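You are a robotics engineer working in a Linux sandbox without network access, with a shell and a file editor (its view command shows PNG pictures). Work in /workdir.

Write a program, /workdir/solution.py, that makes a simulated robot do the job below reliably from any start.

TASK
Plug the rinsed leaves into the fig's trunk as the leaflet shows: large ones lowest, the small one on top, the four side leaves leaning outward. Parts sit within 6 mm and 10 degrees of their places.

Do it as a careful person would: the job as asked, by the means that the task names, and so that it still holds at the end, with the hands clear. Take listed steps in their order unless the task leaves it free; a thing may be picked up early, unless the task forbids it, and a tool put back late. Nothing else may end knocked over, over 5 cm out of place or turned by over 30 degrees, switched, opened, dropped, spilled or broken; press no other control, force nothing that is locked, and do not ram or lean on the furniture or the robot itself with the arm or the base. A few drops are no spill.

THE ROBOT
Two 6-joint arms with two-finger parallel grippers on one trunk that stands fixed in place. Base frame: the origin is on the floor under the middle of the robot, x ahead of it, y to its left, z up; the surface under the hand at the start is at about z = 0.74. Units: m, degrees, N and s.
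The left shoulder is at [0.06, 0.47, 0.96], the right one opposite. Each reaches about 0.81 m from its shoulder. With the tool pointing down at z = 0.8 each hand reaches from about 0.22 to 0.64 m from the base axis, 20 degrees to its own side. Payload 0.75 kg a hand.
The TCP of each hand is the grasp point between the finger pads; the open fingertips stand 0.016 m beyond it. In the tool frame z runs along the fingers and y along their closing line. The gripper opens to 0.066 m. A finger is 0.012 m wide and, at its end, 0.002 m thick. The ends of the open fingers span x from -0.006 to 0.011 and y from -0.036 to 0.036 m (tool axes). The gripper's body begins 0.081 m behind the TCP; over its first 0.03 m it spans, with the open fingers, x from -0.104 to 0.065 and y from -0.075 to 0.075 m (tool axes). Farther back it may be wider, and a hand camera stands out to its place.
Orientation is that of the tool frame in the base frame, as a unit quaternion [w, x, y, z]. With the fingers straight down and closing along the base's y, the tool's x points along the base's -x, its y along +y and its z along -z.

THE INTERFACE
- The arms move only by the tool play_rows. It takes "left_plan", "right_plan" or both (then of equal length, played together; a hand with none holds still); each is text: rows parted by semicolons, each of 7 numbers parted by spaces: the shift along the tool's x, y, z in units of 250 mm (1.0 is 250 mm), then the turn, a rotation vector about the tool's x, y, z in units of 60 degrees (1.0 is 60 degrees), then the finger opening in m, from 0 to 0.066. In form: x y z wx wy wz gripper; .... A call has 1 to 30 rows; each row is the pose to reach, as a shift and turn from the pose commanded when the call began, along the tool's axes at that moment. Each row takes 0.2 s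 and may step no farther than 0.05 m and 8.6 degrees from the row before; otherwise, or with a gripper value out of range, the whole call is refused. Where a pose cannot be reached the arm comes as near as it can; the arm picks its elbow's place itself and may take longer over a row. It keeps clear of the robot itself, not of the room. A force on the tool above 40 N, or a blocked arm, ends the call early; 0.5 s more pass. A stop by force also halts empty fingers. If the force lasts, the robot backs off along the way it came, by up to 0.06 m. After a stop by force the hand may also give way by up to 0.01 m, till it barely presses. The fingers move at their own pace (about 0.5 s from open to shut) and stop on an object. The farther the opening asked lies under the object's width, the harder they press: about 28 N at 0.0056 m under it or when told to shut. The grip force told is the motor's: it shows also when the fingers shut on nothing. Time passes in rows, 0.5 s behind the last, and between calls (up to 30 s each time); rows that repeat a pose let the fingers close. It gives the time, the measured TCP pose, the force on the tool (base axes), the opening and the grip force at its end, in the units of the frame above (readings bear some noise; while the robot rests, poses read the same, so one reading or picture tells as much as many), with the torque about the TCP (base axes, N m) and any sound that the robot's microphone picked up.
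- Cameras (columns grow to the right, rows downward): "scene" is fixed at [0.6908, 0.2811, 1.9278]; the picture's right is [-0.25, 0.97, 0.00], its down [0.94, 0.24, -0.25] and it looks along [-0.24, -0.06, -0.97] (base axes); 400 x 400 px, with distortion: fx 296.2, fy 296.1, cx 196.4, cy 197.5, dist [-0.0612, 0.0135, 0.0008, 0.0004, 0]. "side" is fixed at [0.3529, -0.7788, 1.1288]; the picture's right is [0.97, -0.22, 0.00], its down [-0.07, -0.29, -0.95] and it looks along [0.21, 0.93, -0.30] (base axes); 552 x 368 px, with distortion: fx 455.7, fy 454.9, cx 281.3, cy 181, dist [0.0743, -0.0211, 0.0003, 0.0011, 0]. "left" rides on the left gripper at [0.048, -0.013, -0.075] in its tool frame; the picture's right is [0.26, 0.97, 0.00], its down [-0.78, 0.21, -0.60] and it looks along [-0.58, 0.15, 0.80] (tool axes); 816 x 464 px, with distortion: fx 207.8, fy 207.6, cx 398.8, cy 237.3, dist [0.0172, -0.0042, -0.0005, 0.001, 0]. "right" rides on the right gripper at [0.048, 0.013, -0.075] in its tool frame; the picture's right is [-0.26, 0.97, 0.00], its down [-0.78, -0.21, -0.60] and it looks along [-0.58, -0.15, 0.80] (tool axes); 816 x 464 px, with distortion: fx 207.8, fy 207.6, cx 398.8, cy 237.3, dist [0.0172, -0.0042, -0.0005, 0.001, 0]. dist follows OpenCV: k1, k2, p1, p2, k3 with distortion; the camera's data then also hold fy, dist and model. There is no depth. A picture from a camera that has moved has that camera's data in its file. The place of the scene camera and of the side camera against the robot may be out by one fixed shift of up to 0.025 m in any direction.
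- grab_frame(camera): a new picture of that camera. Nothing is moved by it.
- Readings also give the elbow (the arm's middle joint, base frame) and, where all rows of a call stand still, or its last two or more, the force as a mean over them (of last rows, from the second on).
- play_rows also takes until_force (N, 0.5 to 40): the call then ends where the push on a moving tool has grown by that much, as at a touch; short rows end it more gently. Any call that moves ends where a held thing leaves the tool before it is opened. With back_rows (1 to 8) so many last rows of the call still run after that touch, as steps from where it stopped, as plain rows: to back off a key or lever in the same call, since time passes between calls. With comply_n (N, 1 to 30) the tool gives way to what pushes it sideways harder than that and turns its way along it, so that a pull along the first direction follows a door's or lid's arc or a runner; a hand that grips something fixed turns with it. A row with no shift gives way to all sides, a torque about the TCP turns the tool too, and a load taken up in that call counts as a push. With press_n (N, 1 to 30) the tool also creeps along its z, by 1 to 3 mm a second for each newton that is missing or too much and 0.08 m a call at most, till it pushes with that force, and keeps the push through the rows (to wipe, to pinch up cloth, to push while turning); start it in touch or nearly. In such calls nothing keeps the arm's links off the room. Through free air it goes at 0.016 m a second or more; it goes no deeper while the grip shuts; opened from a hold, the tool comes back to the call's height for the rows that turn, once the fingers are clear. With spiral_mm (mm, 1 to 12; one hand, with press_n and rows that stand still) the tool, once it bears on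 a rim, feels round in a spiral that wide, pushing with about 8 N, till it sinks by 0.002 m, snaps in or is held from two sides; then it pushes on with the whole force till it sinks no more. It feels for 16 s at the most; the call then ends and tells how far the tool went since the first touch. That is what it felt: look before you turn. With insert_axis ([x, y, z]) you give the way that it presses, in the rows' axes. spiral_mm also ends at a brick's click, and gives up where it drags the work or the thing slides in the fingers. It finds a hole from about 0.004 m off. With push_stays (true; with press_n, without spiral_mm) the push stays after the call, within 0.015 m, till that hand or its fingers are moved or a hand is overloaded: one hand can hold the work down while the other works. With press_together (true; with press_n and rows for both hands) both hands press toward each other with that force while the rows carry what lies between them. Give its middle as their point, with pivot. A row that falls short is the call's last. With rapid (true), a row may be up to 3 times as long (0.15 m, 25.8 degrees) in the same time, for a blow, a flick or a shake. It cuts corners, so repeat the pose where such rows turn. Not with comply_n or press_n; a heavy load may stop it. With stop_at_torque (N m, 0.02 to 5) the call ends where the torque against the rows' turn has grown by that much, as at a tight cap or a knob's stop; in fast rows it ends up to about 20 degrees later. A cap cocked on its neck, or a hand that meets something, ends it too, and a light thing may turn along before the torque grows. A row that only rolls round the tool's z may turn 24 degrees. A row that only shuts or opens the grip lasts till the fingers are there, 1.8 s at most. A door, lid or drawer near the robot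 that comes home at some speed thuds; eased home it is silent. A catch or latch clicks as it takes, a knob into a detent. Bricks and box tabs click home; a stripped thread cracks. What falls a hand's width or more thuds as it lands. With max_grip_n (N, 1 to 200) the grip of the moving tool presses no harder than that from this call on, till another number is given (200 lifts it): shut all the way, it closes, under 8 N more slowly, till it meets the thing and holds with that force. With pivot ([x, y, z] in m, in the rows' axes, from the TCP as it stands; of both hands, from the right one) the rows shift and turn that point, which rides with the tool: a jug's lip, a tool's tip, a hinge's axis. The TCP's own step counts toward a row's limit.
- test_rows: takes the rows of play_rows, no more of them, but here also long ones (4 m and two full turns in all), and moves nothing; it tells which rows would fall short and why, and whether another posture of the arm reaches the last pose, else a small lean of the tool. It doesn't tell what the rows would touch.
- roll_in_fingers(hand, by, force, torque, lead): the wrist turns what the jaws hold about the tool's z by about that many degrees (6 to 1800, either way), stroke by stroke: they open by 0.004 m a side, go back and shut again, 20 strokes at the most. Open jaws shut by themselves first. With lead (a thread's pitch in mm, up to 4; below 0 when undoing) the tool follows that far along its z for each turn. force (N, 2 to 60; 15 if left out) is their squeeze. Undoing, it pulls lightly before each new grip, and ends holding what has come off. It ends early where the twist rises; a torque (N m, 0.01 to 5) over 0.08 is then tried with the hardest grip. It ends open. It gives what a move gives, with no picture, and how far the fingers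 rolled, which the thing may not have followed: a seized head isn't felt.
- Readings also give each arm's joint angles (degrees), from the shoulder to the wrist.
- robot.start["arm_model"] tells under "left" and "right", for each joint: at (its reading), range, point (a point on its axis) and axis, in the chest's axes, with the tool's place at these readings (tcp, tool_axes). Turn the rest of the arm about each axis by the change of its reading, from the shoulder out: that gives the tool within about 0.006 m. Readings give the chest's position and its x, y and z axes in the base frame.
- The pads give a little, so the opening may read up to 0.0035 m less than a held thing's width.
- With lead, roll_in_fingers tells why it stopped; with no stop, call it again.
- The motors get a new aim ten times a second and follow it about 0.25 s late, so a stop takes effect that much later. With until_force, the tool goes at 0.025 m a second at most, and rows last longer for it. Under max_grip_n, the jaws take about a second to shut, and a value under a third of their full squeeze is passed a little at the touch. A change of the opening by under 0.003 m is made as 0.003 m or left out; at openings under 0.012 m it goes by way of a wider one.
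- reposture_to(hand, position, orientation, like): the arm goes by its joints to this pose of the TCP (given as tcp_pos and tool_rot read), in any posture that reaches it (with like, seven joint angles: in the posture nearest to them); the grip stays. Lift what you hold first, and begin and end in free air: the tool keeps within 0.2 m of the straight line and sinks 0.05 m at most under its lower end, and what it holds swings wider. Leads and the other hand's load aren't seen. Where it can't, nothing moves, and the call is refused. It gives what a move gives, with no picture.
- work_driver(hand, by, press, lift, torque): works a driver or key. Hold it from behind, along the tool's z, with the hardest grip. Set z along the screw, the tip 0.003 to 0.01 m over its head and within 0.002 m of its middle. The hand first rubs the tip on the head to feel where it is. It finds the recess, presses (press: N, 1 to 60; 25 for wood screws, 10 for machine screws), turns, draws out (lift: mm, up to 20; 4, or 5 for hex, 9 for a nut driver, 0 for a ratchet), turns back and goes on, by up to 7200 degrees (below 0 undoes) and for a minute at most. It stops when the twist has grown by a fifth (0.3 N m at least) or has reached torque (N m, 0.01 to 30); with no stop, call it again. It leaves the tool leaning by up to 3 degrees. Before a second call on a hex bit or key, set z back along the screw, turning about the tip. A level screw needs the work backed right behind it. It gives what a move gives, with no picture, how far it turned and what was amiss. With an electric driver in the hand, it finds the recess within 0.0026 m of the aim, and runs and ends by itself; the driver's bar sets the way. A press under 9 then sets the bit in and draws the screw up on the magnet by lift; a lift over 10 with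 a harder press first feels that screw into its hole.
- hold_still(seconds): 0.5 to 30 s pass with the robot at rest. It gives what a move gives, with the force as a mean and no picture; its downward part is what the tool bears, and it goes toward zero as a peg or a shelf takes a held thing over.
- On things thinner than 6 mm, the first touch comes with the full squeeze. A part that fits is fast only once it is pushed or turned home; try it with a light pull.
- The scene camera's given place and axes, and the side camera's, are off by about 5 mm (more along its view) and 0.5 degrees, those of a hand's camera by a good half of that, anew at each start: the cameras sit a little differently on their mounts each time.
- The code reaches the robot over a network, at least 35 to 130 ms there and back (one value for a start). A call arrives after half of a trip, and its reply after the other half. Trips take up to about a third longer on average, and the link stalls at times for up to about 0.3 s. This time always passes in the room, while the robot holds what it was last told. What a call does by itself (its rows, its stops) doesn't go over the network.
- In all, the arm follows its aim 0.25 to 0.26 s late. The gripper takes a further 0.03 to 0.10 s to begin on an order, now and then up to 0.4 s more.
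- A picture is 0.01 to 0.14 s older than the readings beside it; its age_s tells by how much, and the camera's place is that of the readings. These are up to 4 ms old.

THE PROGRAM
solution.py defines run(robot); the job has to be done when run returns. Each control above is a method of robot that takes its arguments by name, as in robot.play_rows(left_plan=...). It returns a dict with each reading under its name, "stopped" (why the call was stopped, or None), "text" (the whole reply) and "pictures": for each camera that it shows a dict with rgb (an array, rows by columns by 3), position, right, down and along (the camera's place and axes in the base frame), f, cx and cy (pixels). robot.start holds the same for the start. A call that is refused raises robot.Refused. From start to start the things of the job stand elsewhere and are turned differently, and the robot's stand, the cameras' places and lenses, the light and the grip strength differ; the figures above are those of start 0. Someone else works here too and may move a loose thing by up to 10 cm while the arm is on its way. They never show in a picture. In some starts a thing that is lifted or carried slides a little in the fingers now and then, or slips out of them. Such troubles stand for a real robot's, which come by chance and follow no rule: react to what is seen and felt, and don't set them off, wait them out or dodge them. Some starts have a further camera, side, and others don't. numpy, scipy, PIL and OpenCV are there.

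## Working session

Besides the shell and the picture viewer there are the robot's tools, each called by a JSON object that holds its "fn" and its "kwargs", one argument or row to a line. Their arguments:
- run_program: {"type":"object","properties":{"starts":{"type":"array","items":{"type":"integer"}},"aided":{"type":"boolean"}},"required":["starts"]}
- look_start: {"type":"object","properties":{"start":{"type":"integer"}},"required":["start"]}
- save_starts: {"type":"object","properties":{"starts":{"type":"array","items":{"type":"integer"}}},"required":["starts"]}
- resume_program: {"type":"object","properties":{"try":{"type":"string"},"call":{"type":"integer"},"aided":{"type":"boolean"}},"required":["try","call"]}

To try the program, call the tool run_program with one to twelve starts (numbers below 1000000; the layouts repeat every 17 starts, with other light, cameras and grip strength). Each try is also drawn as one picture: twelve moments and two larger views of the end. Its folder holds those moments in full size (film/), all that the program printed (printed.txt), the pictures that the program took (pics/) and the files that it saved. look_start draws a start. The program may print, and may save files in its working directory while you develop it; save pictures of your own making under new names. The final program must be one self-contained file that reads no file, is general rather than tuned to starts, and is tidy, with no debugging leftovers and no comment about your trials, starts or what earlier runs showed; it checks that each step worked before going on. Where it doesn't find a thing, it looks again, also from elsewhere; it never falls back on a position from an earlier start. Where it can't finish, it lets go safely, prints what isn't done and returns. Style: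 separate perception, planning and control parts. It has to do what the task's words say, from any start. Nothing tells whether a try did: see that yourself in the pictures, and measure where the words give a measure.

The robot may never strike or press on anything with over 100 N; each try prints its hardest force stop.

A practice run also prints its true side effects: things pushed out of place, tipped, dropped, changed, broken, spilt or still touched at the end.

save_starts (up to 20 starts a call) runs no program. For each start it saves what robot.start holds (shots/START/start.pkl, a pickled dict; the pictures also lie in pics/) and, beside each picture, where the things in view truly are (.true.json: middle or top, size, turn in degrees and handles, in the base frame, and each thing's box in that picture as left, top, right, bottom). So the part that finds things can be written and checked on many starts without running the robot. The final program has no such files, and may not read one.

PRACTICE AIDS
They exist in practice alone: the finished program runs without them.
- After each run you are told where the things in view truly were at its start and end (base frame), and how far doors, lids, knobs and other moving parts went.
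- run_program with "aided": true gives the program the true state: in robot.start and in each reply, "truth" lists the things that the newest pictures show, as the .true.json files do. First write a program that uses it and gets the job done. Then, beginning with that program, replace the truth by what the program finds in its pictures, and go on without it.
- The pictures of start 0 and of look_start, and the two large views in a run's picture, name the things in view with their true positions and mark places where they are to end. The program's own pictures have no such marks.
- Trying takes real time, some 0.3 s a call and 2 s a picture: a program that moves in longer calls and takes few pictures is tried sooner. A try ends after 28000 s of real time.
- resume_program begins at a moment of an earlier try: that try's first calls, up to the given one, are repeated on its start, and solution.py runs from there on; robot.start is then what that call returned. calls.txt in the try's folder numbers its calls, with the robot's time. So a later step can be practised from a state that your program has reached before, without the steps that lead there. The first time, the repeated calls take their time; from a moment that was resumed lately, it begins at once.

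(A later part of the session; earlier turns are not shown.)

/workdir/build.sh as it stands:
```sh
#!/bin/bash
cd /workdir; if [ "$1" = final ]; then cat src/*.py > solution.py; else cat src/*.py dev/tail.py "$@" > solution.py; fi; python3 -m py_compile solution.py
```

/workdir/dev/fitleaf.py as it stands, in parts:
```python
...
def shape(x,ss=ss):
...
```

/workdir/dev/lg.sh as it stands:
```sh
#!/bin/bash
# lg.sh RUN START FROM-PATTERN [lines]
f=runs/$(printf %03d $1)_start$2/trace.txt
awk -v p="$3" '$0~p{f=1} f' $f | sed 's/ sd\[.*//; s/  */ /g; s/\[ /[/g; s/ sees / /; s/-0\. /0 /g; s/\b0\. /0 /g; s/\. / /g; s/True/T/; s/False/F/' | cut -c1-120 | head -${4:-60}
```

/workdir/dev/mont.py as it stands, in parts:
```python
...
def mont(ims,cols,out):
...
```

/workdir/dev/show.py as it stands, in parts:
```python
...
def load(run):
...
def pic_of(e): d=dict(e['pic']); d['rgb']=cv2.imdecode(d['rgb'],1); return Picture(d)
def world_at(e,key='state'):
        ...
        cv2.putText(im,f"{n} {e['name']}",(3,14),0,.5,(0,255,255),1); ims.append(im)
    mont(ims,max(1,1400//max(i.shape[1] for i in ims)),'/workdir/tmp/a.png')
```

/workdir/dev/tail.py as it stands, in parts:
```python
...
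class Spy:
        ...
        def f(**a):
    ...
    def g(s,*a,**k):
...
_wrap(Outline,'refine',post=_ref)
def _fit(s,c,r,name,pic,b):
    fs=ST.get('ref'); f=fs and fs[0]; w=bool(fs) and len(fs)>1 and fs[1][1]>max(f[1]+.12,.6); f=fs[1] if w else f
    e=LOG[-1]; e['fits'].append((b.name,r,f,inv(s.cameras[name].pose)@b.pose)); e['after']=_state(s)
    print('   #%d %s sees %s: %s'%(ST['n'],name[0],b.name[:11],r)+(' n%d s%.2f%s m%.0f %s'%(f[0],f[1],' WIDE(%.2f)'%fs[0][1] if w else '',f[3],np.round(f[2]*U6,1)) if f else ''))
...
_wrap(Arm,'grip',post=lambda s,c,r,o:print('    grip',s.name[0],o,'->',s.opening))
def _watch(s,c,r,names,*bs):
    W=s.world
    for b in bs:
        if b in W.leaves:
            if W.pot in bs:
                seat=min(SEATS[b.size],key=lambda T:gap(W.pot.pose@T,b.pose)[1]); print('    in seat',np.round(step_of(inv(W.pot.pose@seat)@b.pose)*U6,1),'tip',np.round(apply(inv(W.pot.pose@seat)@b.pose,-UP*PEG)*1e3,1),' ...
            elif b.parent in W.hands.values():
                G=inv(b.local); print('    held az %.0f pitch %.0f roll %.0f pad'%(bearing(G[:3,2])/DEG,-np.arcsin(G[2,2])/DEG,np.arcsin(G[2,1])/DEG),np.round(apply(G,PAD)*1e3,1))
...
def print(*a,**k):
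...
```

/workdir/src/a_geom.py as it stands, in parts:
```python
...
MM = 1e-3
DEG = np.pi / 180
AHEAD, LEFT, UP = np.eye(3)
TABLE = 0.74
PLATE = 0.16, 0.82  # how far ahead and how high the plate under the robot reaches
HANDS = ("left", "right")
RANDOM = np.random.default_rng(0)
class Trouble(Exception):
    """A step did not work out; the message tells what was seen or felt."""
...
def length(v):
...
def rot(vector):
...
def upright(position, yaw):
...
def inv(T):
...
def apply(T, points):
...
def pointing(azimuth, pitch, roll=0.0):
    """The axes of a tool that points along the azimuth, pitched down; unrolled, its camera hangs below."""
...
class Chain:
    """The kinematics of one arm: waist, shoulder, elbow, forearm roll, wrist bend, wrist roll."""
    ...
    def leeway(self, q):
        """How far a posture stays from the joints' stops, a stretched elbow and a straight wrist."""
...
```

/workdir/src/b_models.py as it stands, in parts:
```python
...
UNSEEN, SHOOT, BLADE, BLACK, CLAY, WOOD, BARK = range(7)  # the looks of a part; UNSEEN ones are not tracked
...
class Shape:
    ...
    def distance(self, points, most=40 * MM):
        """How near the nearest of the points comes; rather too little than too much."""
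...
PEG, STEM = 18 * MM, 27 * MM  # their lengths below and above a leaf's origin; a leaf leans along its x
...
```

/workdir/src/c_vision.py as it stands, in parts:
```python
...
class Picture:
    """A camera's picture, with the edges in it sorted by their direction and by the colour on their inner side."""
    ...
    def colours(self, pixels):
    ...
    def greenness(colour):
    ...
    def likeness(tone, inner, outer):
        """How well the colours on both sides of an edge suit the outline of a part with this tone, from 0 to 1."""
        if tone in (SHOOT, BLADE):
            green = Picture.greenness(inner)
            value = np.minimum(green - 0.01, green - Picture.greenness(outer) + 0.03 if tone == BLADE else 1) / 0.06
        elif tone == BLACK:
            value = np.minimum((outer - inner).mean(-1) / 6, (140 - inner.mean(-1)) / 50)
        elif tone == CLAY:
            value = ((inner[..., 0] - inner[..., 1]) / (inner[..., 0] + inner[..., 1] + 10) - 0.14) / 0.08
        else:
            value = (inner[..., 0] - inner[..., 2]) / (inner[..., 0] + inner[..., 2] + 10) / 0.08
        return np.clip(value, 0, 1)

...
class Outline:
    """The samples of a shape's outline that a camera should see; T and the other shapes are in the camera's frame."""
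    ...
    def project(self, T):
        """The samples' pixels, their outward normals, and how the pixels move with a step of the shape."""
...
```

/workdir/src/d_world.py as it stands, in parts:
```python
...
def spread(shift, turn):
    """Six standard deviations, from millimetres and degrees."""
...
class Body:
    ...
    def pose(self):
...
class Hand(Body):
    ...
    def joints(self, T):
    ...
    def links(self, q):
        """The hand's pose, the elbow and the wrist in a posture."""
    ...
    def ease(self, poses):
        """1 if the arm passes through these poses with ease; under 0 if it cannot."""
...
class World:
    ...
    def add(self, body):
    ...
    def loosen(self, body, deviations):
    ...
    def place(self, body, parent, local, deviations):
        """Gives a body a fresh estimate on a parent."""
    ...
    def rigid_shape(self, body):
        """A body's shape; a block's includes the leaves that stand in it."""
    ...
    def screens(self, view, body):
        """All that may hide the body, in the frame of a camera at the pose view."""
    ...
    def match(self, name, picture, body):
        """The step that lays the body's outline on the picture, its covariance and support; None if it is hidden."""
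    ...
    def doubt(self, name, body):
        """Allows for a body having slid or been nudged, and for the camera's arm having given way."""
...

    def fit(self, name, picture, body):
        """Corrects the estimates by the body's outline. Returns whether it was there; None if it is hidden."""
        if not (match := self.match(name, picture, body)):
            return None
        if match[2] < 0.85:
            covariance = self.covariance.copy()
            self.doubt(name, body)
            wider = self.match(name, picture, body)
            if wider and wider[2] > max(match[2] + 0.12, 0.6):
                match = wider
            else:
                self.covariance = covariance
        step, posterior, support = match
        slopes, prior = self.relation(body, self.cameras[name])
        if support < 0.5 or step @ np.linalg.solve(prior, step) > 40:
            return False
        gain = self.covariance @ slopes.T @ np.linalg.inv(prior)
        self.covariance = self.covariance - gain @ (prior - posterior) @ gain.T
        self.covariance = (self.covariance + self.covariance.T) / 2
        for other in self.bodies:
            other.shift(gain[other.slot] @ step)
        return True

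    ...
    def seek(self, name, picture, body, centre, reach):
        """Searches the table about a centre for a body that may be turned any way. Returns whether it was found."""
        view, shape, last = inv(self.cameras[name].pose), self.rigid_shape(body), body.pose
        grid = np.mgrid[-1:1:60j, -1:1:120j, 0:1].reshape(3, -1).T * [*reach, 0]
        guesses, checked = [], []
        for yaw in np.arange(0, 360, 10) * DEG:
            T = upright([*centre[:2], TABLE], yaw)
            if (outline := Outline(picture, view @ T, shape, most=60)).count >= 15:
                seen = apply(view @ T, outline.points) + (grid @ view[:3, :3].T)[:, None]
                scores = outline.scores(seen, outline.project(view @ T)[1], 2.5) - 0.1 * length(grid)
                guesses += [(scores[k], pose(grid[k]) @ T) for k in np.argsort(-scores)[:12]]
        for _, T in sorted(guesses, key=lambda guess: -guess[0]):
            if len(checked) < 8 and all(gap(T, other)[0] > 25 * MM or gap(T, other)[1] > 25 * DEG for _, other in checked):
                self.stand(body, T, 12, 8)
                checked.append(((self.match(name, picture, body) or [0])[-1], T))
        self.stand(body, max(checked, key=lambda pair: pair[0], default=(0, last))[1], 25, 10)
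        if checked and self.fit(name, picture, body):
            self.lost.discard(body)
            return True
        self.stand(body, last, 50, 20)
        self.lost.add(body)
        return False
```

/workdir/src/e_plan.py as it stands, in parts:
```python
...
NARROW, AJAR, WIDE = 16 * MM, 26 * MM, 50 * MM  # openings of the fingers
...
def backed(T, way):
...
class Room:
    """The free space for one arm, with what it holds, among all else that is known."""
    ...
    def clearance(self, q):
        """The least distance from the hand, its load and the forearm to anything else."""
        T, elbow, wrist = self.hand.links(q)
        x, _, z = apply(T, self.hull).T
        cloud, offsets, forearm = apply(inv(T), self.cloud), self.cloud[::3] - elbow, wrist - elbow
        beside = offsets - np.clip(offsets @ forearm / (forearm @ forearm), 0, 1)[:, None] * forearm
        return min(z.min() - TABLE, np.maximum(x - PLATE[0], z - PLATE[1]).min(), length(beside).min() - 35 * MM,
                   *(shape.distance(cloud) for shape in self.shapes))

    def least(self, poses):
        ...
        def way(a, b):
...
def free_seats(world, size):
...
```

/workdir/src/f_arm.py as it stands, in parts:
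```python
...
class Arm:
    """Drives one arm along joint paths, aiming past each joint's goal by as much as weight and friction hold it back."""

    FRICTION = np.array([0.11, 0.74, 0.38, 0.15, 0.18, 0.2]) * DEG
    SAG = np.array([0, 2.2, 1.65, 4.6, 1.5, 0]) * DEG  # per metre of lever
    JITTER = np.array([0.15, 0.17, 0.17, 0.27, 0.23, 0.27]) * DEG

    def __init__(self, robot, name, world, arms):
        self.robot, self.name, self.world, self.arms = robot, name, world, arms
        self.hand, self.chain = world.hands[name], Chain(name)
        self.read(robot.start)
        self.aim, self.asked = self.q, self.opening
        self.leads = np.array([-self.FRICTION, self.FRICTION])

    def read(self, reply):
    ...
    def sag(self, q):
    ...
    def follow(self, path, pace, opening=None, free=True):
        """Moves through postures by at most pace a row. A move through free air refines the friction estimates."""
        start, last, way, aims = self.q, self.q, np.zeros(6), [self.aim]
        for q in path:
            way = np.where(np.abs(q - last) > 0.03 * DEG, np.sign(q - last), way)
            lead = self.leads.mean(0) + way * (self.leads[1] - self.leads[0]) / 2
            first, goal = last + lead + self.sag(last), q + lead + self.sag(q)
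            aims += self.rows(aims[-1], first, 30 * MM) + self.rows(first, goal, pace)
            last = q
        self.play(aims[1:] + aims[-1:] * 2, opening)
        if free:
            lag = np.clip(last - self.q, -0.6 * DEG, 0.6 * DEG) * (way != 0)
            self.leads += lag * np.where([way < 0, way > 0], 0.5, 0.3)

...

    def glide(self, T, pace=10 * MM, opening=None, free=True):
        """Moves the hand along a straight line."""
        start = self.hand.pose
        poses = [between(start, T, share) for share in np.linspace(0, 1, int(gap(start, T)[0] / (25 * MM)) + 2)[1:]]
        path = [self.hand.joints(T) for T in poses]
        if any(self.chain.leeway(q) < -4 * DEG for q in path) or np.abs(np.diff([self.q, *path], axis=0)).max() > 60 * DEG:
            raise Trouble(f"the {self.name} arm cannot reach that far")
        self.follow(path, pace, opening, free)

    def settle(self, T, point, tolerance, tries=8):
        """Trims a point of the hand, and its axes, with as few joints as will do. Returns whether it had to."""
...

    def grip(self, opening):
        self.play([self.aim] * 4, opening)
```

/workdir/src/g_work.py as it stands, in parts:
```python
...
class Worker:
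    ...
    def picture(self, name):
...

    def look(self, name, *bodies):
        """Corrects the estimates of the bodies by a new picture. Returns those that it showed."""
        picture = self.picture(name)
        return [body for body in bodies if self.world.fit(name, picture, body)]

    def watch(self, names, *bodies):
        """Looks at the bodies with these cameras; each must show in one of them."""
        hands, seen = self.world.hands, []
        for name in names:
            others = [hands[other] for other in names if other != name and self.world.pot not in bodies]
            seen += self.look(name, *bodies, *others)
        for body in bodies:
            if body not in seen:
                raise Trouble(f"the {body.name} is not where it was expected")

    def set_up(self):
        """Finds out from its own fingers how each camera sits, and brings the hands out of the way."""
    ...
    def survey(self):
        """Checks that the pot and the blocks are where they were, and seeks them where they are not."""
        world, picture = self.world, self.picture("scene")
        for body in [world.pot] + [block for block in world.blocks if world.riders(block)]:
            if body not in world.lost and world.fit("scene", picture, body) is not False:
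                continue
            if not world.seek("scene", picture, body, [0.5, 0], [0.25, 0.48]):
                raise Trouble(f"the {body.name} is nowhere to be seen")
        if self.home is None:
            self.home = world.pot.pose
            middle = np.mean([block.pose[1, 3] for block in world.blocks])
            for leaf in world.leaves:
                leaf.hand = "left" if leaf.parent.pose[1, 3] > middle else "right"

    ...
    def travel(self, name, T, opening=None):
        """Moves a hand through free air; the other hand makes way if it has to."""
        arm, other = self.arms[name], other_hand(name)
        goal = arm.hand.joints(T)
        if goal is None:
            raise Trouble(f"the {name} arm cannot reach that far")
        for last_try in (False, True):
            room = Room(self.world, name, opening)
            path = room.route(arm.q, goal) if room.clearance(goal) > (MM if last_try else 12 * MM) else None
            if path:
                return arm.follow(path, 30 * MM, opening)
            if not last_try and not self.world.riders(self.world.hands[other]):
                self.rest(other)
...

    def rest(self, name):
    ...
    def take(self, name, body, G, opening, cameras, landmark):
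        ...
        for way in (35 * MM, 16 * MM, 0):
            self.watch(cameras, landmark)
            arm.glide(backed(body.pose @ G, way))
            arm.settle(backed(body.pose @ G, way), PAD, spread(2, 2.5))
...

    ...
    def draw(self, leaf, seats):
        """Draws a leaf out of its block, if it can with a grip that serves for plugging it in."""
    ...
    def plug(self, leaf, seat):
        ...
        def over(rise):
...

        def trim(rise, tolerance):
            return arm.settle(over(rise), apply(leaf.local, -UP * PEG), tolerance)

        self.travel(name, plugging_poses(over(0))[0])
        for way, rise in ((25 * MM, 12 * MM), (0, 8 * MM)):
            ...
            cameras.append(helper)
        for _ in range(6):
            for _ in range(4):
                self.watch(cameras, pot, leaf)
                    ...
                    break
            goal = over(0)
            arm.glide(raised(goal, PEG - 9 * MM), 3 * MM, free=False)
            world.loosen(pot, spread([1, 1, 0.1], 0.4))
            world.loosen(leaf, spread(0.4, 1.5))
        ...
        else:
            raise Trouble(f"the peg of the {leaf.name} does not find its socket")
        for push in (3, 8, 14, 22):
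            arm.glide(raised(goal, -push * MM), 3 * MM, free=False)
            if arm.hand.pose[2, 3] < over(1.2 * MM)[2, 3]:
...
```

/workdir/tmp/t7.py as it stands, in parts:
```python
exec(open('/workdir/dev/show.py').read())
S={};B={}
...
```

```bash
cd /workdir; c(){ sed 's/  */ /g; s/\[ /[/g; s/ sees / /; s/-0\. /0 /g; s/\b0\. /0 /g; s/\. / /g; s/True/T/; s/False/F/' | cut -c1-${1:-130}; }; tail -16 runs/022_start4/trace.txt | c; echo; tail -8 runs/022_start7/trace.txt | c 700; echo; tail -14 runs/022_start8/trace.txt | c; echo; dev/lg.sh 22 5 "plug large" 42; grep -h '!!' runs/022_*/trace.txt | cut -c1-200
```

```text
[c136 t204 r208 cpu29] plant large leaf of the short block
[c136 t204 r208 cpu29] draw large leaf of the short block
 [c136 t204 r208 cpu29] take right large leaf of the short block short block
 [c136 t204 r208 cpu29] travel right
 #57 r short block: T n332 s0.76 m5 [7.5 2 1.4 0 0.1 -1.1]
 glide r [-0.7 -1.5 -0.5 0.6] F [-4 -3 2.]
 #58 r short block: T n345 s0.74 m1 [0 -0.9 -0.1 -0.1 -0.2 -0.3]
 glide r [-0.1 -0.3 -0.4 0.2] F [-4 -3 3.]
 #59 r short block: T n324 s0.71 m1 [0.1 -0.4 -0.1 -0.1 0.2 -0.3]
 glide r [-0.8 -0.3 0.3 0.1] F [-3 -3 3.]
 #60 r short block: T n277 s0.58 m1 [0.3 -0.4 -0.2 -0.1 0.1 0 ]
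 grip r 0 -> 0.0071
 glide r [-0.2 0.1 -1.6 0.2] F [4 3 -4.]
 #61 r large leaf : F n94 s0.24 m1 [0.3 1 0.9 -0.2 0.9 -0.9]
TROUBLE the large leaf of the short block is not where it was expected ['run', 'work', 'plant', 'draw', 'watch']
END calls 147 pics 61 t 221.2 real 222 cpu 31

 held az -32 pitch -90 roll 0 pad [-0.1 0.1 -13.2]
[c542 t825 r760 cpu102] hand_over small leaf of the long block right
 [c542 t825 r761 cpu103] travel right
 [c543 t830 r763 cpu103] take left small leaf of the long block small leaf of the long block
 [c543 t830 r763 cpu103] travel left
 !! 544 None | t: 832.6 left_tcp_pos: [0.2466, -0.0104, 0.9615] left_tool_rot: [0.055, 0.555, -0.295, 0.775] left_ft_force: [-1.2, -0.9, 1.8] left_ft_torque: [0.07, 0.16, -0.04] left_width: 0.017 left_grip_force: 0.1 left_joint angles: [86.8, 34.4, 0.0, 113.6, 53.6, -83.0, 130.2] left_elbow: [0.0719, 0.252, 1.1741] left hand out of reach, approached as far as the arm can: row 11 (row 11: the arm would meet the robot's body; short by 0.025 m and 2.0 degrees) right_tcp_pos: [0.3221, -0.0561, 0.9817] right_tool_r
TROUBLE the left arm was stopped: it fell short ['run', 'work', 'plant', 'hand_over', 'take', 'travel', 'follow', 'play']
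END calls 544 pics 221 t 832.6 real 765 cpu 103

 in seat [0.2 0.1 -0.4 0.5 2.5 -0.7] tip [-0.6 0.3 -18.4] pot tilt 0.0
[c421 t614 r574 cpu73] plant small leaf of the long block
[c421 t614 r574 cpu73] draw small leaf of the long block
 [c421 t614 r574 cpu73] take left small leaf of the long block long block
 [c421 t614 r574 cpu73] travel left
 #184 l long block: T n263 s0.86 m1 [-1.7 5.9 0.8 1.3 -0.5 -0.1]
 glide l [0.2 0 0.9 0.3] F [1 0 2.]
 #185 l long block: T n232 s0.71 m0 [0.1 0.2 0.1 0.1 -0.1 0 ]
 glide l [-1 0.1 -0.5 0.3] F [1 1 2.]
 #186 l long block: T n227 s0.67 m0 [0.5 0.3 0 0.1 -0.1 -0.1]
 glide l [0.4 -0.4 0.3 0.1] F [-3 1 3.]
 #187 l long block: F n213 s0.46 m1 [-0.5 0.3 -0.4 0.1 0.4 0 ]
TROUBLE the long block is not where it was expected ['run', 'work', 'plant', 'draw', 'take', 'watch']
END calls 430 pics 187 t 629.7 real 585 cpu 75

[c100 t159 r155 cpu21] plug large leaf of the long block
 [c100 t159 r155 cpu21] travel left
 #41 l pot: T n346 s0.92 m2 [7.3 8 -3.3 0.1 0.1 0 ]
 #41 l large leaf : T n99 s0.68 m1 [0.1 -0.1 -0.1 0.1 -0.1 0.5]
 in seat [25.4 68.1 34.3 0.3 -0.1 0.7] tip [25.4 68.2 16.3] pot tilt 0.1
 glide l [0.5 -0.1 0.9 0.4] F [-4 5 2.]
 #42 l pot: T n322 s0.97 m0 [-0.1 0 -0.2 -0.1 0 0 ]
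 #42 l large leaf : T n104 s0.74 m1 [0 -0.1 -0.1 0.2 0 0.4]
 in seat [12.3 20.4 30.6 -0.2 -0.3 0.4] tip [12.4 20.4 12.6] pot tilt 0.1
 glide l [0.8 0.3 0.4 0.3] F [-4 4 2.]
 [c105 t170 r164 cpu22] travel right
 #43 l pot: T n282 s0.93 m0 [0.1 -0.3 0.1 -0.1 0 0 ]
 #43 l large leaf : T n104 s0.76 m0 [0 -0.1 -0.1 0.1 -0.1 0.3]
 #44 r pot: T n474 s0.86 m1 [6.8 -5.1 -2.5 -1.2 -0.1 -1.5]
 #44 r large leaf : T n151 s0.89 m7 [0.5 1.2 -0.3 1.4 -0.4 0.2]
 in seat [0.5 -0.8 25.9 1.1 -0.5 0.6] tip [0.6 -0.5 7.9] pot tilt 0.1
 settle [1.2 -0.2 4.5 1.3] x2 [-0.4 0.4 -0.2 0.5]
 #45 l pot: T n327 s0.91 m0 [-0.1 0.3 0 0.1 0 0 ]
 #45 l large leaf : T n111 s0.88 WIDE(0.71) m0 [-0.4 -1 -1.4 0.2 -0.9 2.7]
 #46 r pot: T n460 s0.88 m0 [0.2 0 0 0 0 -0.1]
 #46 r large leaf : T n168 s0.95 m1 [1.4 1 0.3 1.1 0.2 -0.3]
 in seat [0.9 -0.1 20.3 1.5 -0.3 2.8] tip [0.9 0.3 2.3] pot tilt 0.1
 settle [0.6 0.2 -1 3.2] x1 [-0.2 -1.2 1.3 1.5]
 #47 l pot: T n317 s0.93 m2 [-1.4 0.4 0.6 -0.4 0.4 -0.2]
 #47 l large leaf : T n118 s0.78 m0 [-0.1 -0.2 0.2 0 0 0 ]
 #48 r pot: T n461 s0.86 m0 [0 0 -0.1 0 0 -0.1]
 #48 r large leaf : T n151 s0.98 m1 [0.2 0.1 0 0.1 0.1 -0.1]
 in seat [-1.4 -0.7 22.6 0.7 -1.2 1 ] tip [-1 -0.5 4.6] pot tilt 0.1
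 settle [0.1 -2.1 1.3 1.7] x1 [0.2 -1 0.3 1.9]
 #49 l pot: T n325 s0.96 m0 [-0.2 -0.2 0.1 -0.1 0 0 ]
 #49 l large leaf : T n113 s0.77 m0 [0 -0.1 0 0 -0.1 0 ]
 #50 r pot: T n459 s0.88 m0 [0 0 0 0 0 -0.]
 #50 r large leaf : T n150 s0.95 m1 [0.2 0.2 -0.1 0.1 0.1 0 ]
 in seat [-0.2 -0.7 21.7 1 -1.1 1.2] tip [0.1 -0.4 3.7] pot tilt 0.1
 glide l [0.8 -1.6 7.3 0.8] F [-4 4 6.]
 #51 l pot: T n338 s0.90 m0 [-0.1 -0.2 -0.2 -0.1 0 0 ]
 #51 l large leaf : T n98 s0.79 m0 [0 -0.1 0.1 0.4 -0.6 0.5]
 #52 r pot: T n457 s0.86 m0 [0.1 0 -0.1 0.1 0 -0.1]
 #52 r large leaf : T n148 s0.94 m5 [0.4 0.7 -0.1 1.9 -0.6 0 ]
 in seat [-1.2 -1.5 16.6 1.6 -0.8 0.3] tip [-0.9 -1 -1.4] pot tilt 0.1
 glide l [1.3 0.9 -3.9 0.4] F [5 -4 -6.]
 #53 l pot: T n335 s0.92 m0 [0 0.2 0.2 0 0 0 ]
   !! 544 None | t: 832.6 left_tcp_pos: [0.2466, -0.0104, 0.9615] left_tool_rot: [0.055, 0.555, -0.295, 0.775] left_ft_force: [-1.2, -0.9, 1.8] left_ft_torque: [0.07, 0.16, -0.04] left_width: 0.017 le
```

```bash
cd /workdir; dev/lg.sh 22 5 "plug large" 400 | grep -E "glide|in seat" | grep -A1 "glide" | grep -v '^--' | sed 's/pot tilt.*//' | paste - - | tail -12;  python3 - <<'E'
exec(open('/workdir/dev/show.py').read())
ims=[]
for run,ns in(('22:4',(60,61)),('22:8',(187,)),('22:5',(50,51,52))):
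    L={e['n']:e for e in load(run)['log']}
    for n in ns:
        e=L[n]; p=pic_of(e); sets=[(f[4],(255,0,255) if r else (255,255,0)) for _,r,f,_ in e['fits'] if f]
        im=draw(p,sets,(290,0,520,260),2,.7); cv2.putText(im,f"{run} {n}",(3,14),0,.5,(0,255,255),1); ims.append(im)
mont(ims,3,'/workdir/tmp/a.png')
E
```

```text
 glide l [0.8 -1.6 7.3 0.8] F [-4 4 6.]	 in seat [-1.2 -1.5 16.6 1.6 -0.8 0.3] tip [-0.9 -1 -1.4] 
 glide l [1.3 0.9 -3.9 0.4] F [5 -4 -6.]	 in seat [1.5 -0.4 20.2 2.7 -1.2 0.8] tip [1.8 0.4 2.2] 
 glide l [0.7 -1.3 8.1 1 ] F [-3 3 6.]	 in seat [-1 -1.8 17.7 0.7 -0.6 0.3] tip [-0.8 -1.6 -0.3] 
 glide l [-0.7 -0.4 -2.3 0.3] F [4 -5 -6.]	 in seat [-0.4 0.4 21.9 2 -1.1 0.2] tip [-0.1 1 3.9] 
 glide l [0.7 -2 7.7 1.1] F [-5 5 7.]	 in seat [-1.5 -1.6 17.1 1.2 -1 0.2] tip [-1.2 -1.3 -0.8] 
 glide l [-0.6 -0.5 -1.6 0.3] F [4 -4 -5.]	 in seat [-0.3 0.5 22.5 2.6 -2 0.2] tip [0.4 1.4 4.6] 
 glide l [-0.1 -1.7 7.3 1 ] F [-5 6 8.]	 in seat [-0.6 -1.4 16.7 1.5 -1 1.3] tip [-0.3 -0.9 -1.3] 
 glide l [0.2 -0.9 -2.3 0.3] F [5 -5 -6.]	 in seat [-1.1 -0.9 22.1 2.8 -2.4 1.2] tip [-0.3 0 4.1] 
 glide l [0.7 -0.4 8.4 1.1] F [-5 5 6.]	 in seat [-0.1 -1.5 18 -0.3 -0.2 -0.2] tip [0 -1.6 0 ] 
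 glide l [0.9 0.2 -0.5 0.3] F [5 -5 -6.]	 in seat [0.6 -0.9 23.4 0.9 -0.6 0.1] tip [0.8 -0.6 5.4] 
 glide l [1.8 -0.2 9 1.5] F [-4 5 8.]	 in seat [0.3 -2.3 18.8 -0.1 0.3 0.4] tip [0.3 -2.3 0.8] 
 glide l [-0.3 0.7 -0.1 0.2] F [4 -5 -5.]	
```

View /workdir/tmp/a.png

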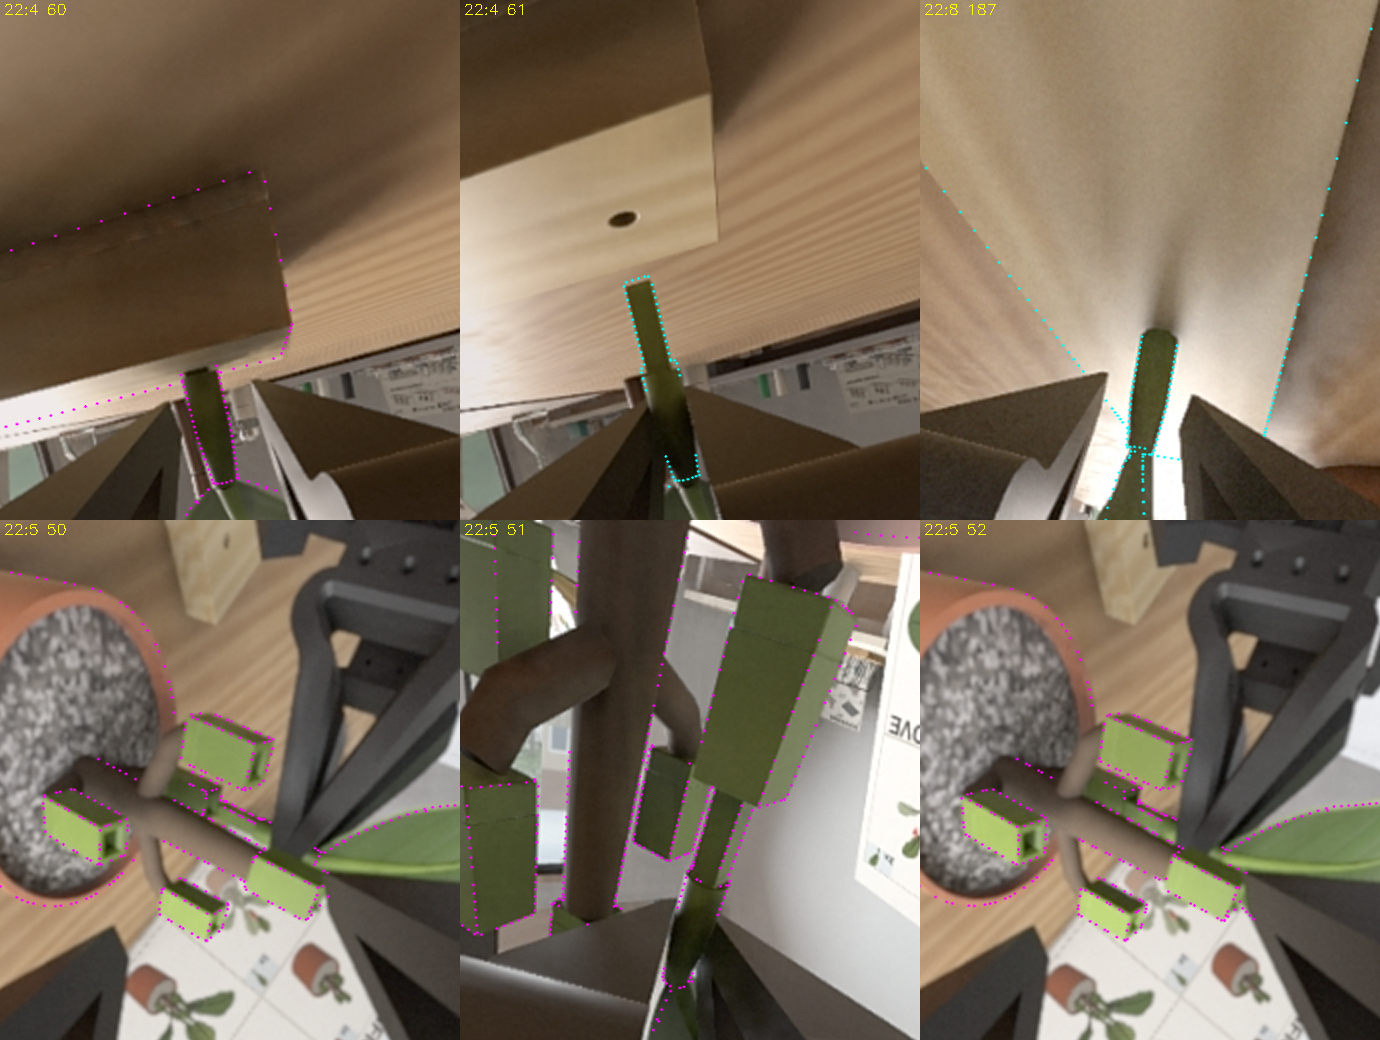

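```bash
cd /workdir; cat > tmp/t8.py <<'E'
exec(open('/workdir/dev/show.py').read())
P={j:[] for j in range(6)}; Z={j:[] for j in range(6)}
for s in (0,1,3,4,5,6,7,8):
  M=load(f'22:{s}')['moves']
  for h in HANDS:
    ch=Chain(h); last=[None]*6; pa=None
    for name,q0,path,q1,aim,free in M:
        if name!=h: continue
        if not free: last=[None]*6; pa=None; continue
        T,axes,pts=ch.links(q1); sag=Arm.SAG*np.cross(axes,backed(T,.1)[:3,3]-pts)[:,2]
        prev=path[-2] if len(path)>1 else q0; want=path[-1]-prev; got=q1-prev; small=abs(path[-1]-q0).max()<3*DEG
        for j in range(6):
            if abs(want[j])>.03*DEG and got[j]*np.sign(want[j])>.08*DEG:
                r=(aim[j]-q1[j]-sag[j]-np.sign(want[j])*Arm.FRICTION[j])/DEG
                if last[j]: P[j].append((r,last[j][0],np.sign(want[j])==last[j][1],small,np.sign(want[j])))
                last[j]=(r,np.sign(want[j]))
            else:
                if abs(want[j])<=.03*DEG and pa is not None and small: Z[j].append((got[j]/DEG,(aim[j]-pa[j])/DEG))
                last[j]=None
        pa=aim
for j in range(6):
    A=np.array(P[j]); o=''
    for same in(1,0):
      for sm in (1,0):
        k=(A[:,2]==same)&(A[:,3]==sm); X=np.c_[A[k,1],A[k,4]]; c=np.linalg.lstsq(X,A[k,0],rcond=None)[0]; o+=' | same%d small%d n%d sd%.2f c%.2f f%+.2f res%.2f'%(same,sm,k.sum(),A[k,0].std(),*c,(A[k,0]-X@c).std())
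    z=np.array(Z[j]); print(j,o,'|| still n%d %.2f'%(len(z),z[:,0].std()),'corr %.2f'%np.corrcoef(z.T)[0,1])
E
python3 tmp/t8.py
cat > tmp/t9.py <<'E'
exec(open('/workdir/dev/show.py').read())
D=[]
for s in (0,1,3,4,5,6,7,8):
  for e in load(f'22:{s}')['log'][::2]+load(f'22:{s}')['log'][-1:]:
    if e['name']=='scene' or 'after' not in e: continue
    W,by=world_at(e,'after'); p=pic_of(e); cam=W.cameras[e['name']]
    for f in e['fits']:
      b=by[f[0]]
      if 'hand' in f[0] or not f[2]: continue
      T=inv(cam.pose)@b.pose; o=Outline(p,T,W.rigid_shape(b),W.screens(cam.pose,b))
      if o.count<15: continue
      px,n,_=o.project(T); i,ou=p.colours((px-2*n)[None])[0],p.colours((px+2*n)[None])[0]
      D+=[(s,t,*a,*c) for t,a,c in zip(o.tones,i,ou)]
D=np.array(D); np.save('/workdir/tmp/col.npy',D)
for t in (SHOOT,BLADE,CLAY,WOOD,BARK):
  k=D[:,1]==t; g,go=Picture.greenness(D[k,2:5]),Picture.greenness(D[k,5:8]); L=Picture.likeness(t,D[k,2:5],D[k,5:8])
  print(t,k.sum(),'green pct',np.round(np.percentile(g,[2,5,10,25,50]),3).tolist(),'lik<.5 by start',[round(float(np.mean(L[D[k,0]==s]<.5)),2) for s in (0,1,3,4,5,6,7,8)])
  if t in(SHOOT,BLADE):
    b=L<.5; print('   failing: g',np.round(np.percentile(g[b],[10,25,50,75]),3).tolist(),'g-go',np.round(np.percentile((g-go)[b],[10,25,50,75]),3).tolist(),'bright',np.percentile(D[k,2:5][b].mean(1),[10,25,50,75,90]).round().tolist())
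E
python3 tmp/t9.py
```

```text
0  | same1 small1 n93 sd0.10 c0.40 f-0.00 res0.09 | same1 small0 n308 sd0.12 c0.01 f+0.01 res0.12 | same0 small1 n13 sd0.07 c0.43 f+0.03 res0.06 | same0 small0 n199 sd0.14 c0.09 f+0.00 res0.14 || still n451 0.06 corr -0.07
1  | same1 small1 n120 sd0.21 c0.70 f+0.00 res0.15 | same1 small0 n364 sd0.22 c0.37 f-0.03 res0.20 | same0 small1 n16 sd0.30 c0.61 f-0.05 res0.20 | same0 small0 n191 sd0.22 c-0.09 f-0.02 res0.22 || still n400 0.08 corr -0.26
2  | same1 small1 n107 sd0.19 c0.23 f-0.03 res0.18 | same1 small0 n342 sd0.22 c0.26 f+0.01 res0.21 | same0 small1 n49 sd0.17 c0.00 f-0.02 res0.17 | same0 small0 n231 sd0.20 c-0.05 f+0.02 res0.20 || still n376 0.13 corr -0.17
3  | same1 small1 n143 sd0.23 c0.20 f+0.03 res0.23 | same1 small0 n324 sd0.29 c0.27 f-0.04 res0.28 | same0 small1 n98 sd0.23 c0.16 f+0.02 res0.22 | same0 small0 n228 sd0.29 c0.13 f-0.00 res0.29 || still n282 0.17 corr -0.04
4  | same1 small1 n145 sd0.20 c0.35 f-0.03 res0.19 | same1 small0 n372 sd0.21 c0.27 f-0.02 res0.20 | same0 small1 n102 sd0.21 c0.20 f+0.04 res0.20 | same0 small0 n218 sd0.21 c0.27 f+0.01 res0.20 || still n276 0.13 corr -0.30
5  | same1 small1 n127 sd0.58 c0.95 f-0.00 res0.30 | same1 small0 n299 sd0.30 c0.23 f-0.07 res0.28 | same0 small1 n133 sd0.50 c0.67 f-0.03 res0.38 | same0 small0 n219 sd0.29 c0.04 f-0.07 res0.28 || still n234 0.24 corr 0.42
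1 79777 green pct [-0.014, 0.01, 0.032, 0.065, 0.097] lik<.5 by start [0.07, 0.08, 0.19, 0.21, 0.09, 0.13, 0.14, 0.16]
   failing: g [-0.027, -0.002, 0.017, 0.03] g-go [-0.024, 0.007, 0.033, 0.061] bright [18.0, 32.0, 53.0, 90.0, 167.0]
2 41938 green pct [-0.021, -0.001, 0.019, 0.048, 0.077] lik<.5 by start [0.12, 0.13, 0.27, 0.42, 0.2, 0.23, 0.25, 0.26]
   failing: g [-0.019, 0.001, 0.022, 0.034] g-go [-0.019, 0.0, 0.025, 0.049] bright [36.0, 53.0, 83.0, 120.0, 189.0]
4 6446 green pct [-0.227, -0.215, -0.205, -0.192, -0.169] lik<.5 by start [0.35, 0.43, 0.51, 0.29, 0.36, 0.24, 0.21, 0.12]
5 10589 green pct [-0.132, -0.118, -0.107, -0.082, -0.053] lik<.5 by start [0.06, 0.04, 0.03, 0.07, 0.0, 0.09, 0.02, 0.04]
6 11885 green pct [-0.111, -0.098, -0.088, -0.074, -0.058] lik<.5 by start [0.01, 0.0, 0.0, 0.02, 0.0, 0.0, 0.0, 0.0]
```

```bash
cd /workdir; cat > dev/ed.py <<'E'
import os; os.chdir('/workdir')
def sub(p,a,b):
    s=open(p).read(); assert a in s,(p,a); open(p,'w').write(s.replace(a,b))
def cut(p,a,b,new):
    s=open(p).read(); i=s.index(a); j=s.index(b,i) if b else len(s); open(p,'w').write(s[:i]+new+s[j:])
A,B,C,D,E,F,G=['src/'+n for n in sorted(os.listdir('src')) if n.endswith('.py')][:7]
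E
cat > tmp/t10.py <<'E'
exec(open('/workdir/dev/show.py').read())
old=Picture.likeness
def new(tone,inner,outer):
    if tone in (SHOOT,BLADE):
        green=Picture.greenness(inner); lead=green-Picture.greenness(outer)
        value=np.maximum(np.minimum(green-0.01,lead+0.03 if tone==BLADE else 1),np.minimum(green+0.035,lead-0.015))/0.06
    elif tone==CLAY:
        red,other=((c[...,0]-c[...,1])/(c[...,0]+c[...,1]+10) for c in (inner,outer))
        value=np.maximum(red-0.14,np.minimum(red-0.1,red-other+0.02))/0.08
    else: return old(tone,inner,outer)
    return np.clip(value,0,1)
R={}; rg=np.random.default_rng(1)
for s in (0,3,4,6,7,8):
  L=load(f'22:{s}')['log']
  for e in L[::5]+L[-1:]:
    if 'after' not in e or e['name']=='scene': continue
    for f in e['fits']:
      if 'hand' in f[0] or not f[2]: continue
      a=rg.uniform(0,6.3); d=upright([.035*np.cos(a),.035*np.sin(a),0],0)
      for k,fn in enumerate((old,new)):
        Picture.likeness=staticmethod(fn); p=pic_of(e); W,by=world_at(e); b=by[f[0]]; m=W.match(e['name'],p,b)
        par=b.parent.pose if b.parent else np.eye(4); b.local=inv(par)@d@b.pose; m2=W.match(e['name'],p,b); W.doubt(e['name'],b); m3=W.match(e['name'],p,b)
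        R.setdefault((f[0].split()[-1] if 'leaf' not in f[0] else 'leaf',k),[]).append([x[2] if x else np.nan for x in (m,m2,m3)])
for k,v in sorted(R.items()):
    v=np.array(v); print(k,len(v),'true',np.nanpercentile(v[:,0],[0,2,10,50]),'false tight',np.nanpercentile(v[:,1],[50,90,98,100]),'false wide',np.nanpercentile(v[:,2],[50,90,98,100]))
E
python3 tmp/t10.py
```

```text
('block', 0) 30 true [0.46 0.53 0.67 0.84] false tight [0.26 0.73 0.88 0.94] false wide [0.51 0.9  0.94 0.95]
('block', 1) 30 true [0.47 0.56 0.74 0.87] false tight [0.24 0.86 0.91 0.96] false wide [0.59 0.9  0.96 0.97]
('leaf', 0) 188 true [0.22 0.28 0.59 0.83] false tight [0.1  0.41 0.66 0.88] false wide [0.39 0.66 0.79 0.93]
('leaf', 1) 188 true [0.27 0.44 0.68 0.87] false tight [0.12 0.43 0.69 0.86] false wide [0.42 0.67 0.77 0.85]
('pot', 0) 76 true [0.55 0.68 0.77 0.9 ] false tight [0.15 0.83 0.95 0.96] false wide [0.38 0.92 0.96 0.97]
('pot', 1) 76 true [0.6  0.77 0.81 0.92] false tight [0.15 0.88 0.94 0.98] false wide [0.42 0.92 0.96 0.98]
```

```bash
cd /workdir; python3 - <<'EE'
exec(open('dev/ed.py').read())
cut(C,'''            green = Picture.greenness(inner)''','''        elif tone == BLACK''','''            green = Picture.greenness(inner)
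            lead = green - Picture.greenness(outer)
            plain = np.minimum(green - 0.01, lead + 0.03 if tone == BLADE else 1)
            value = np.maximum(plain, np.minimum(green + 0.035, lead - 0.015)) / 0.06
''')
cut(C,'''            value = ((inner[..., 0] - inner[..., 1])''','''        else:''','''            red, beside = ((c[..., 0] - c[..., 1]) / (c[..., 0] + c[..., 1] + 10) for c in (inner, outer))
            value = np.maximum(red - 0.14, np.minimum(red - 0.1, red - beside + 0.02)) / 0.08
''')
sub(D,"def fit(self, name, picture, body):","def fit(self, name, picture, body, least):")
sub(D,"if support < 0.5 or","if support < least or")
sub(D,"self.fit(name, picture, body):","self.fit(name, picture, body, 0.52):")
sub(A,'''HANDS = (''','''MAST = 0.075  # how far the hands keep from the robot's upright axis
HANDS = (''')
sub(E,'''        x, _, z = apply(T, self.hull).T
''','''        x, y, z = apply(T, self.hull).T
        body = min(np.maximum(x - PLATE[0], z - PLATE[1]).min(), min(np.hypot(x, y).min(), length(wrist[:2]) - 35 * MM) - MAST)
''')
sub(E,'''        return min(z.min() - TABLE, np.maximum(x - PLATE[0], z - PLATE[1]).min(), length(beside).min() - 35 * MM,
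                   *(shape.distance(cloud) for shape in self.shapes))''','''        return min(z.min() - TABLE, body, length(beside).min() - 35 * MM, *(shape.distance(cloud) for shape in self.shapes))''')
sub(F,"self.leads += lag * np.where([way < 0, way > 0], 0.5, 0.3)","self.leads += lag * np.where([way < 0, way > 0], 0.25, 0.15)")
sub(F,"JITTER = np.array([0.15, 0.17, 0.17, 0.27, 0.23, 0.27])","JITTER = np.array([0.1, 0.16, 0.17, 0.22, 0.19, 0.25])")
sub(F,'''    def grip(self''','''    def dipped(self, q, point, way):
        """The posture q after the shoulder alone has lowered a point of the hand by this way."""
        arm = apply(self.hand.links(q)[0], point) - self.chain.shoulder
        return q + np.eye(6)[1] * way / (arm @ rot(UP * self.chain.sign * q[0]) @ AHEAD)

    def grip(self''')
sub(G,'''    def look(self, name, *bodies):''','''    def look(self, name, *bodies, least=0.4):''')
sub(G,"self.world.fit(name, picture, body)]","self.world.fit(name, picture, body, least)]")
sub(G,"def watch(self, names, *bodies):","def watch(self, names, *bodies, least=0.4):")
sub(G,"self.look(name, *bodies, *others)","self.look(name, *bodies, *others, least=least)")
sub(G,'world.fit("scene", picture, body) is not','world.fit("scene", picture, body, 0.6) is not')
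sub(G,'''            self.watch(cameras, landmark)
            arm.glide(backed''','''            self.watch(cameras, landmark, least=0.5 if way > 20 * MM else 0.4)
            arm.glide(backed''')
cut(G,'''        def trim(rise''','''        self.travel(name, plugging''','''        def tip():
            return apply(inv(pot.pose @ seat) @ leaf.pose, -UP * PEG)

''')
cut(G,'''        for _ in range(6):
            for _ in range(4):''','''        else:
            raise Trouble(f"the peg''','''        bias = np.zeros(3)
        for _ in range(10):
            for _ in range(3):
                self.watch(cameras, pot, leaf)
                point, aim = apply(leaf.local, -UP * PEG), pose(pot.pose[:3, :3] @ seat[:3, :3] @ bias) @ over(PEG)
                poised = arm.dipped(arm.posture(aim), point, -np.clip(tip()[2], 3 * MM, 4.5 * MM))
                if not arm.settle(arm.hand.links(poised)[0], point, spread([0.75, 0.75, 2.5], 3)):
                    break
            arm.follow([arm.dipped(arm.q, point, tip()[2] + 7 * MM)], 3 * MM, free=False)
            world.loosen(pot, spread([1, 1, 0.1], 0.4))
            world.loosen(leaf, spread(0.4, 1.5))
            self.watch(cameras, pot, leaf)
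            if tip()[2] < -1.5 * MM and length(tip()[:2]) < 2.5 * MM:
                break
            bias = np.clip(0.7 * bias - 0.5 * tip(), -1.5 * MM, 1.5 * MM) * [1, 1, 0]
            arm.follow([arm.dipped(arm.q, point, tip()[2] - 5 * MM)], 5 * MM, free=False)
''')
sub(G,"        for push in (3, 8, 14, 22):\n","        goal = over(0)\n        for push in (3, 8, 14, 22):\n")
sub(F,'''    def glide(self''','''    def posture(self, T):
        if self.chain.leeway(q := self.hand.joints(T)) < -4 * DEG:
            raise Trouble(f"the {self.name} arm cannot reach that far")
        return q

    def glide(self''')
cut(F,'''        path = [self.hand.joints(T) for T in poses]''','''        self.follow(path, pace, opening, free)''','''        path = [self.posture(T) for T in poses]
        if np.abs(np.diff([self.q, *path], axis=0)).max() > 60 * DEG:
            raise Trouble(f"the {self.name} wrist would have to turn over")
''')
cut(G,'''        goal = arm.hand.joints(T)
        if goal is None''','''        for last_try''','''        goal = arm.posture(T)
''')
sub('dev/tail.py',"def _fit(s,c,r,name,pic,b):","def _fit(s,c,r,name,pic,b,least):")
sub('dev/tail.py',"def _watch(s,c,r,names,*bs):","def _watch(s,c,r,names,*bs,**k):")
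EE
cat > dev/tr2.py <<'E'
def trial(w):
    W=w.world; w.set_up(); w.survey(); rg=np.random.default_rng(int(W.pot.pose[0,3]*1e4))
    for k,leaf in enumerate(W.leaves):
        y={0:.02,1:-.12,2:.3,3:-.27,4:.16}[k]; name=leaf.hand
        w.draw(leaf,free_seats(W,leaf.size)); hand=W.hands[name]; room=Room(W,name)
        for _ in range(3000):
            T=pose([.29,y,rg.uniform(.9,1.0)],Rotation.random(random_state=rg).as_matrix() if k%2==0 else rot(UP*rg.uniform(-3,3)))@inv(leaf.local)
            if hand.ease([T])>.9 and room.least([T])>.035: break
        w.travel(name,T); print('drop',leaf.size,np.round(leaf.pose[:3,3],3),np.round(leaf.pose[:3,2],2)); w.arms[name].grip(WIDE); P=leaf.pose; W.place(leaf,None,P,spread(1,1)); W.lost.add(leaf)
        w.rest(name); w.picture('scene')
        w.travel(name,pose([.25,y,.93],pointing(0,75*DEG)),WIDE); w.picture(name); w.rest(name)
E
./build.sh dev/tr2.py
```

```text
(no output)
```

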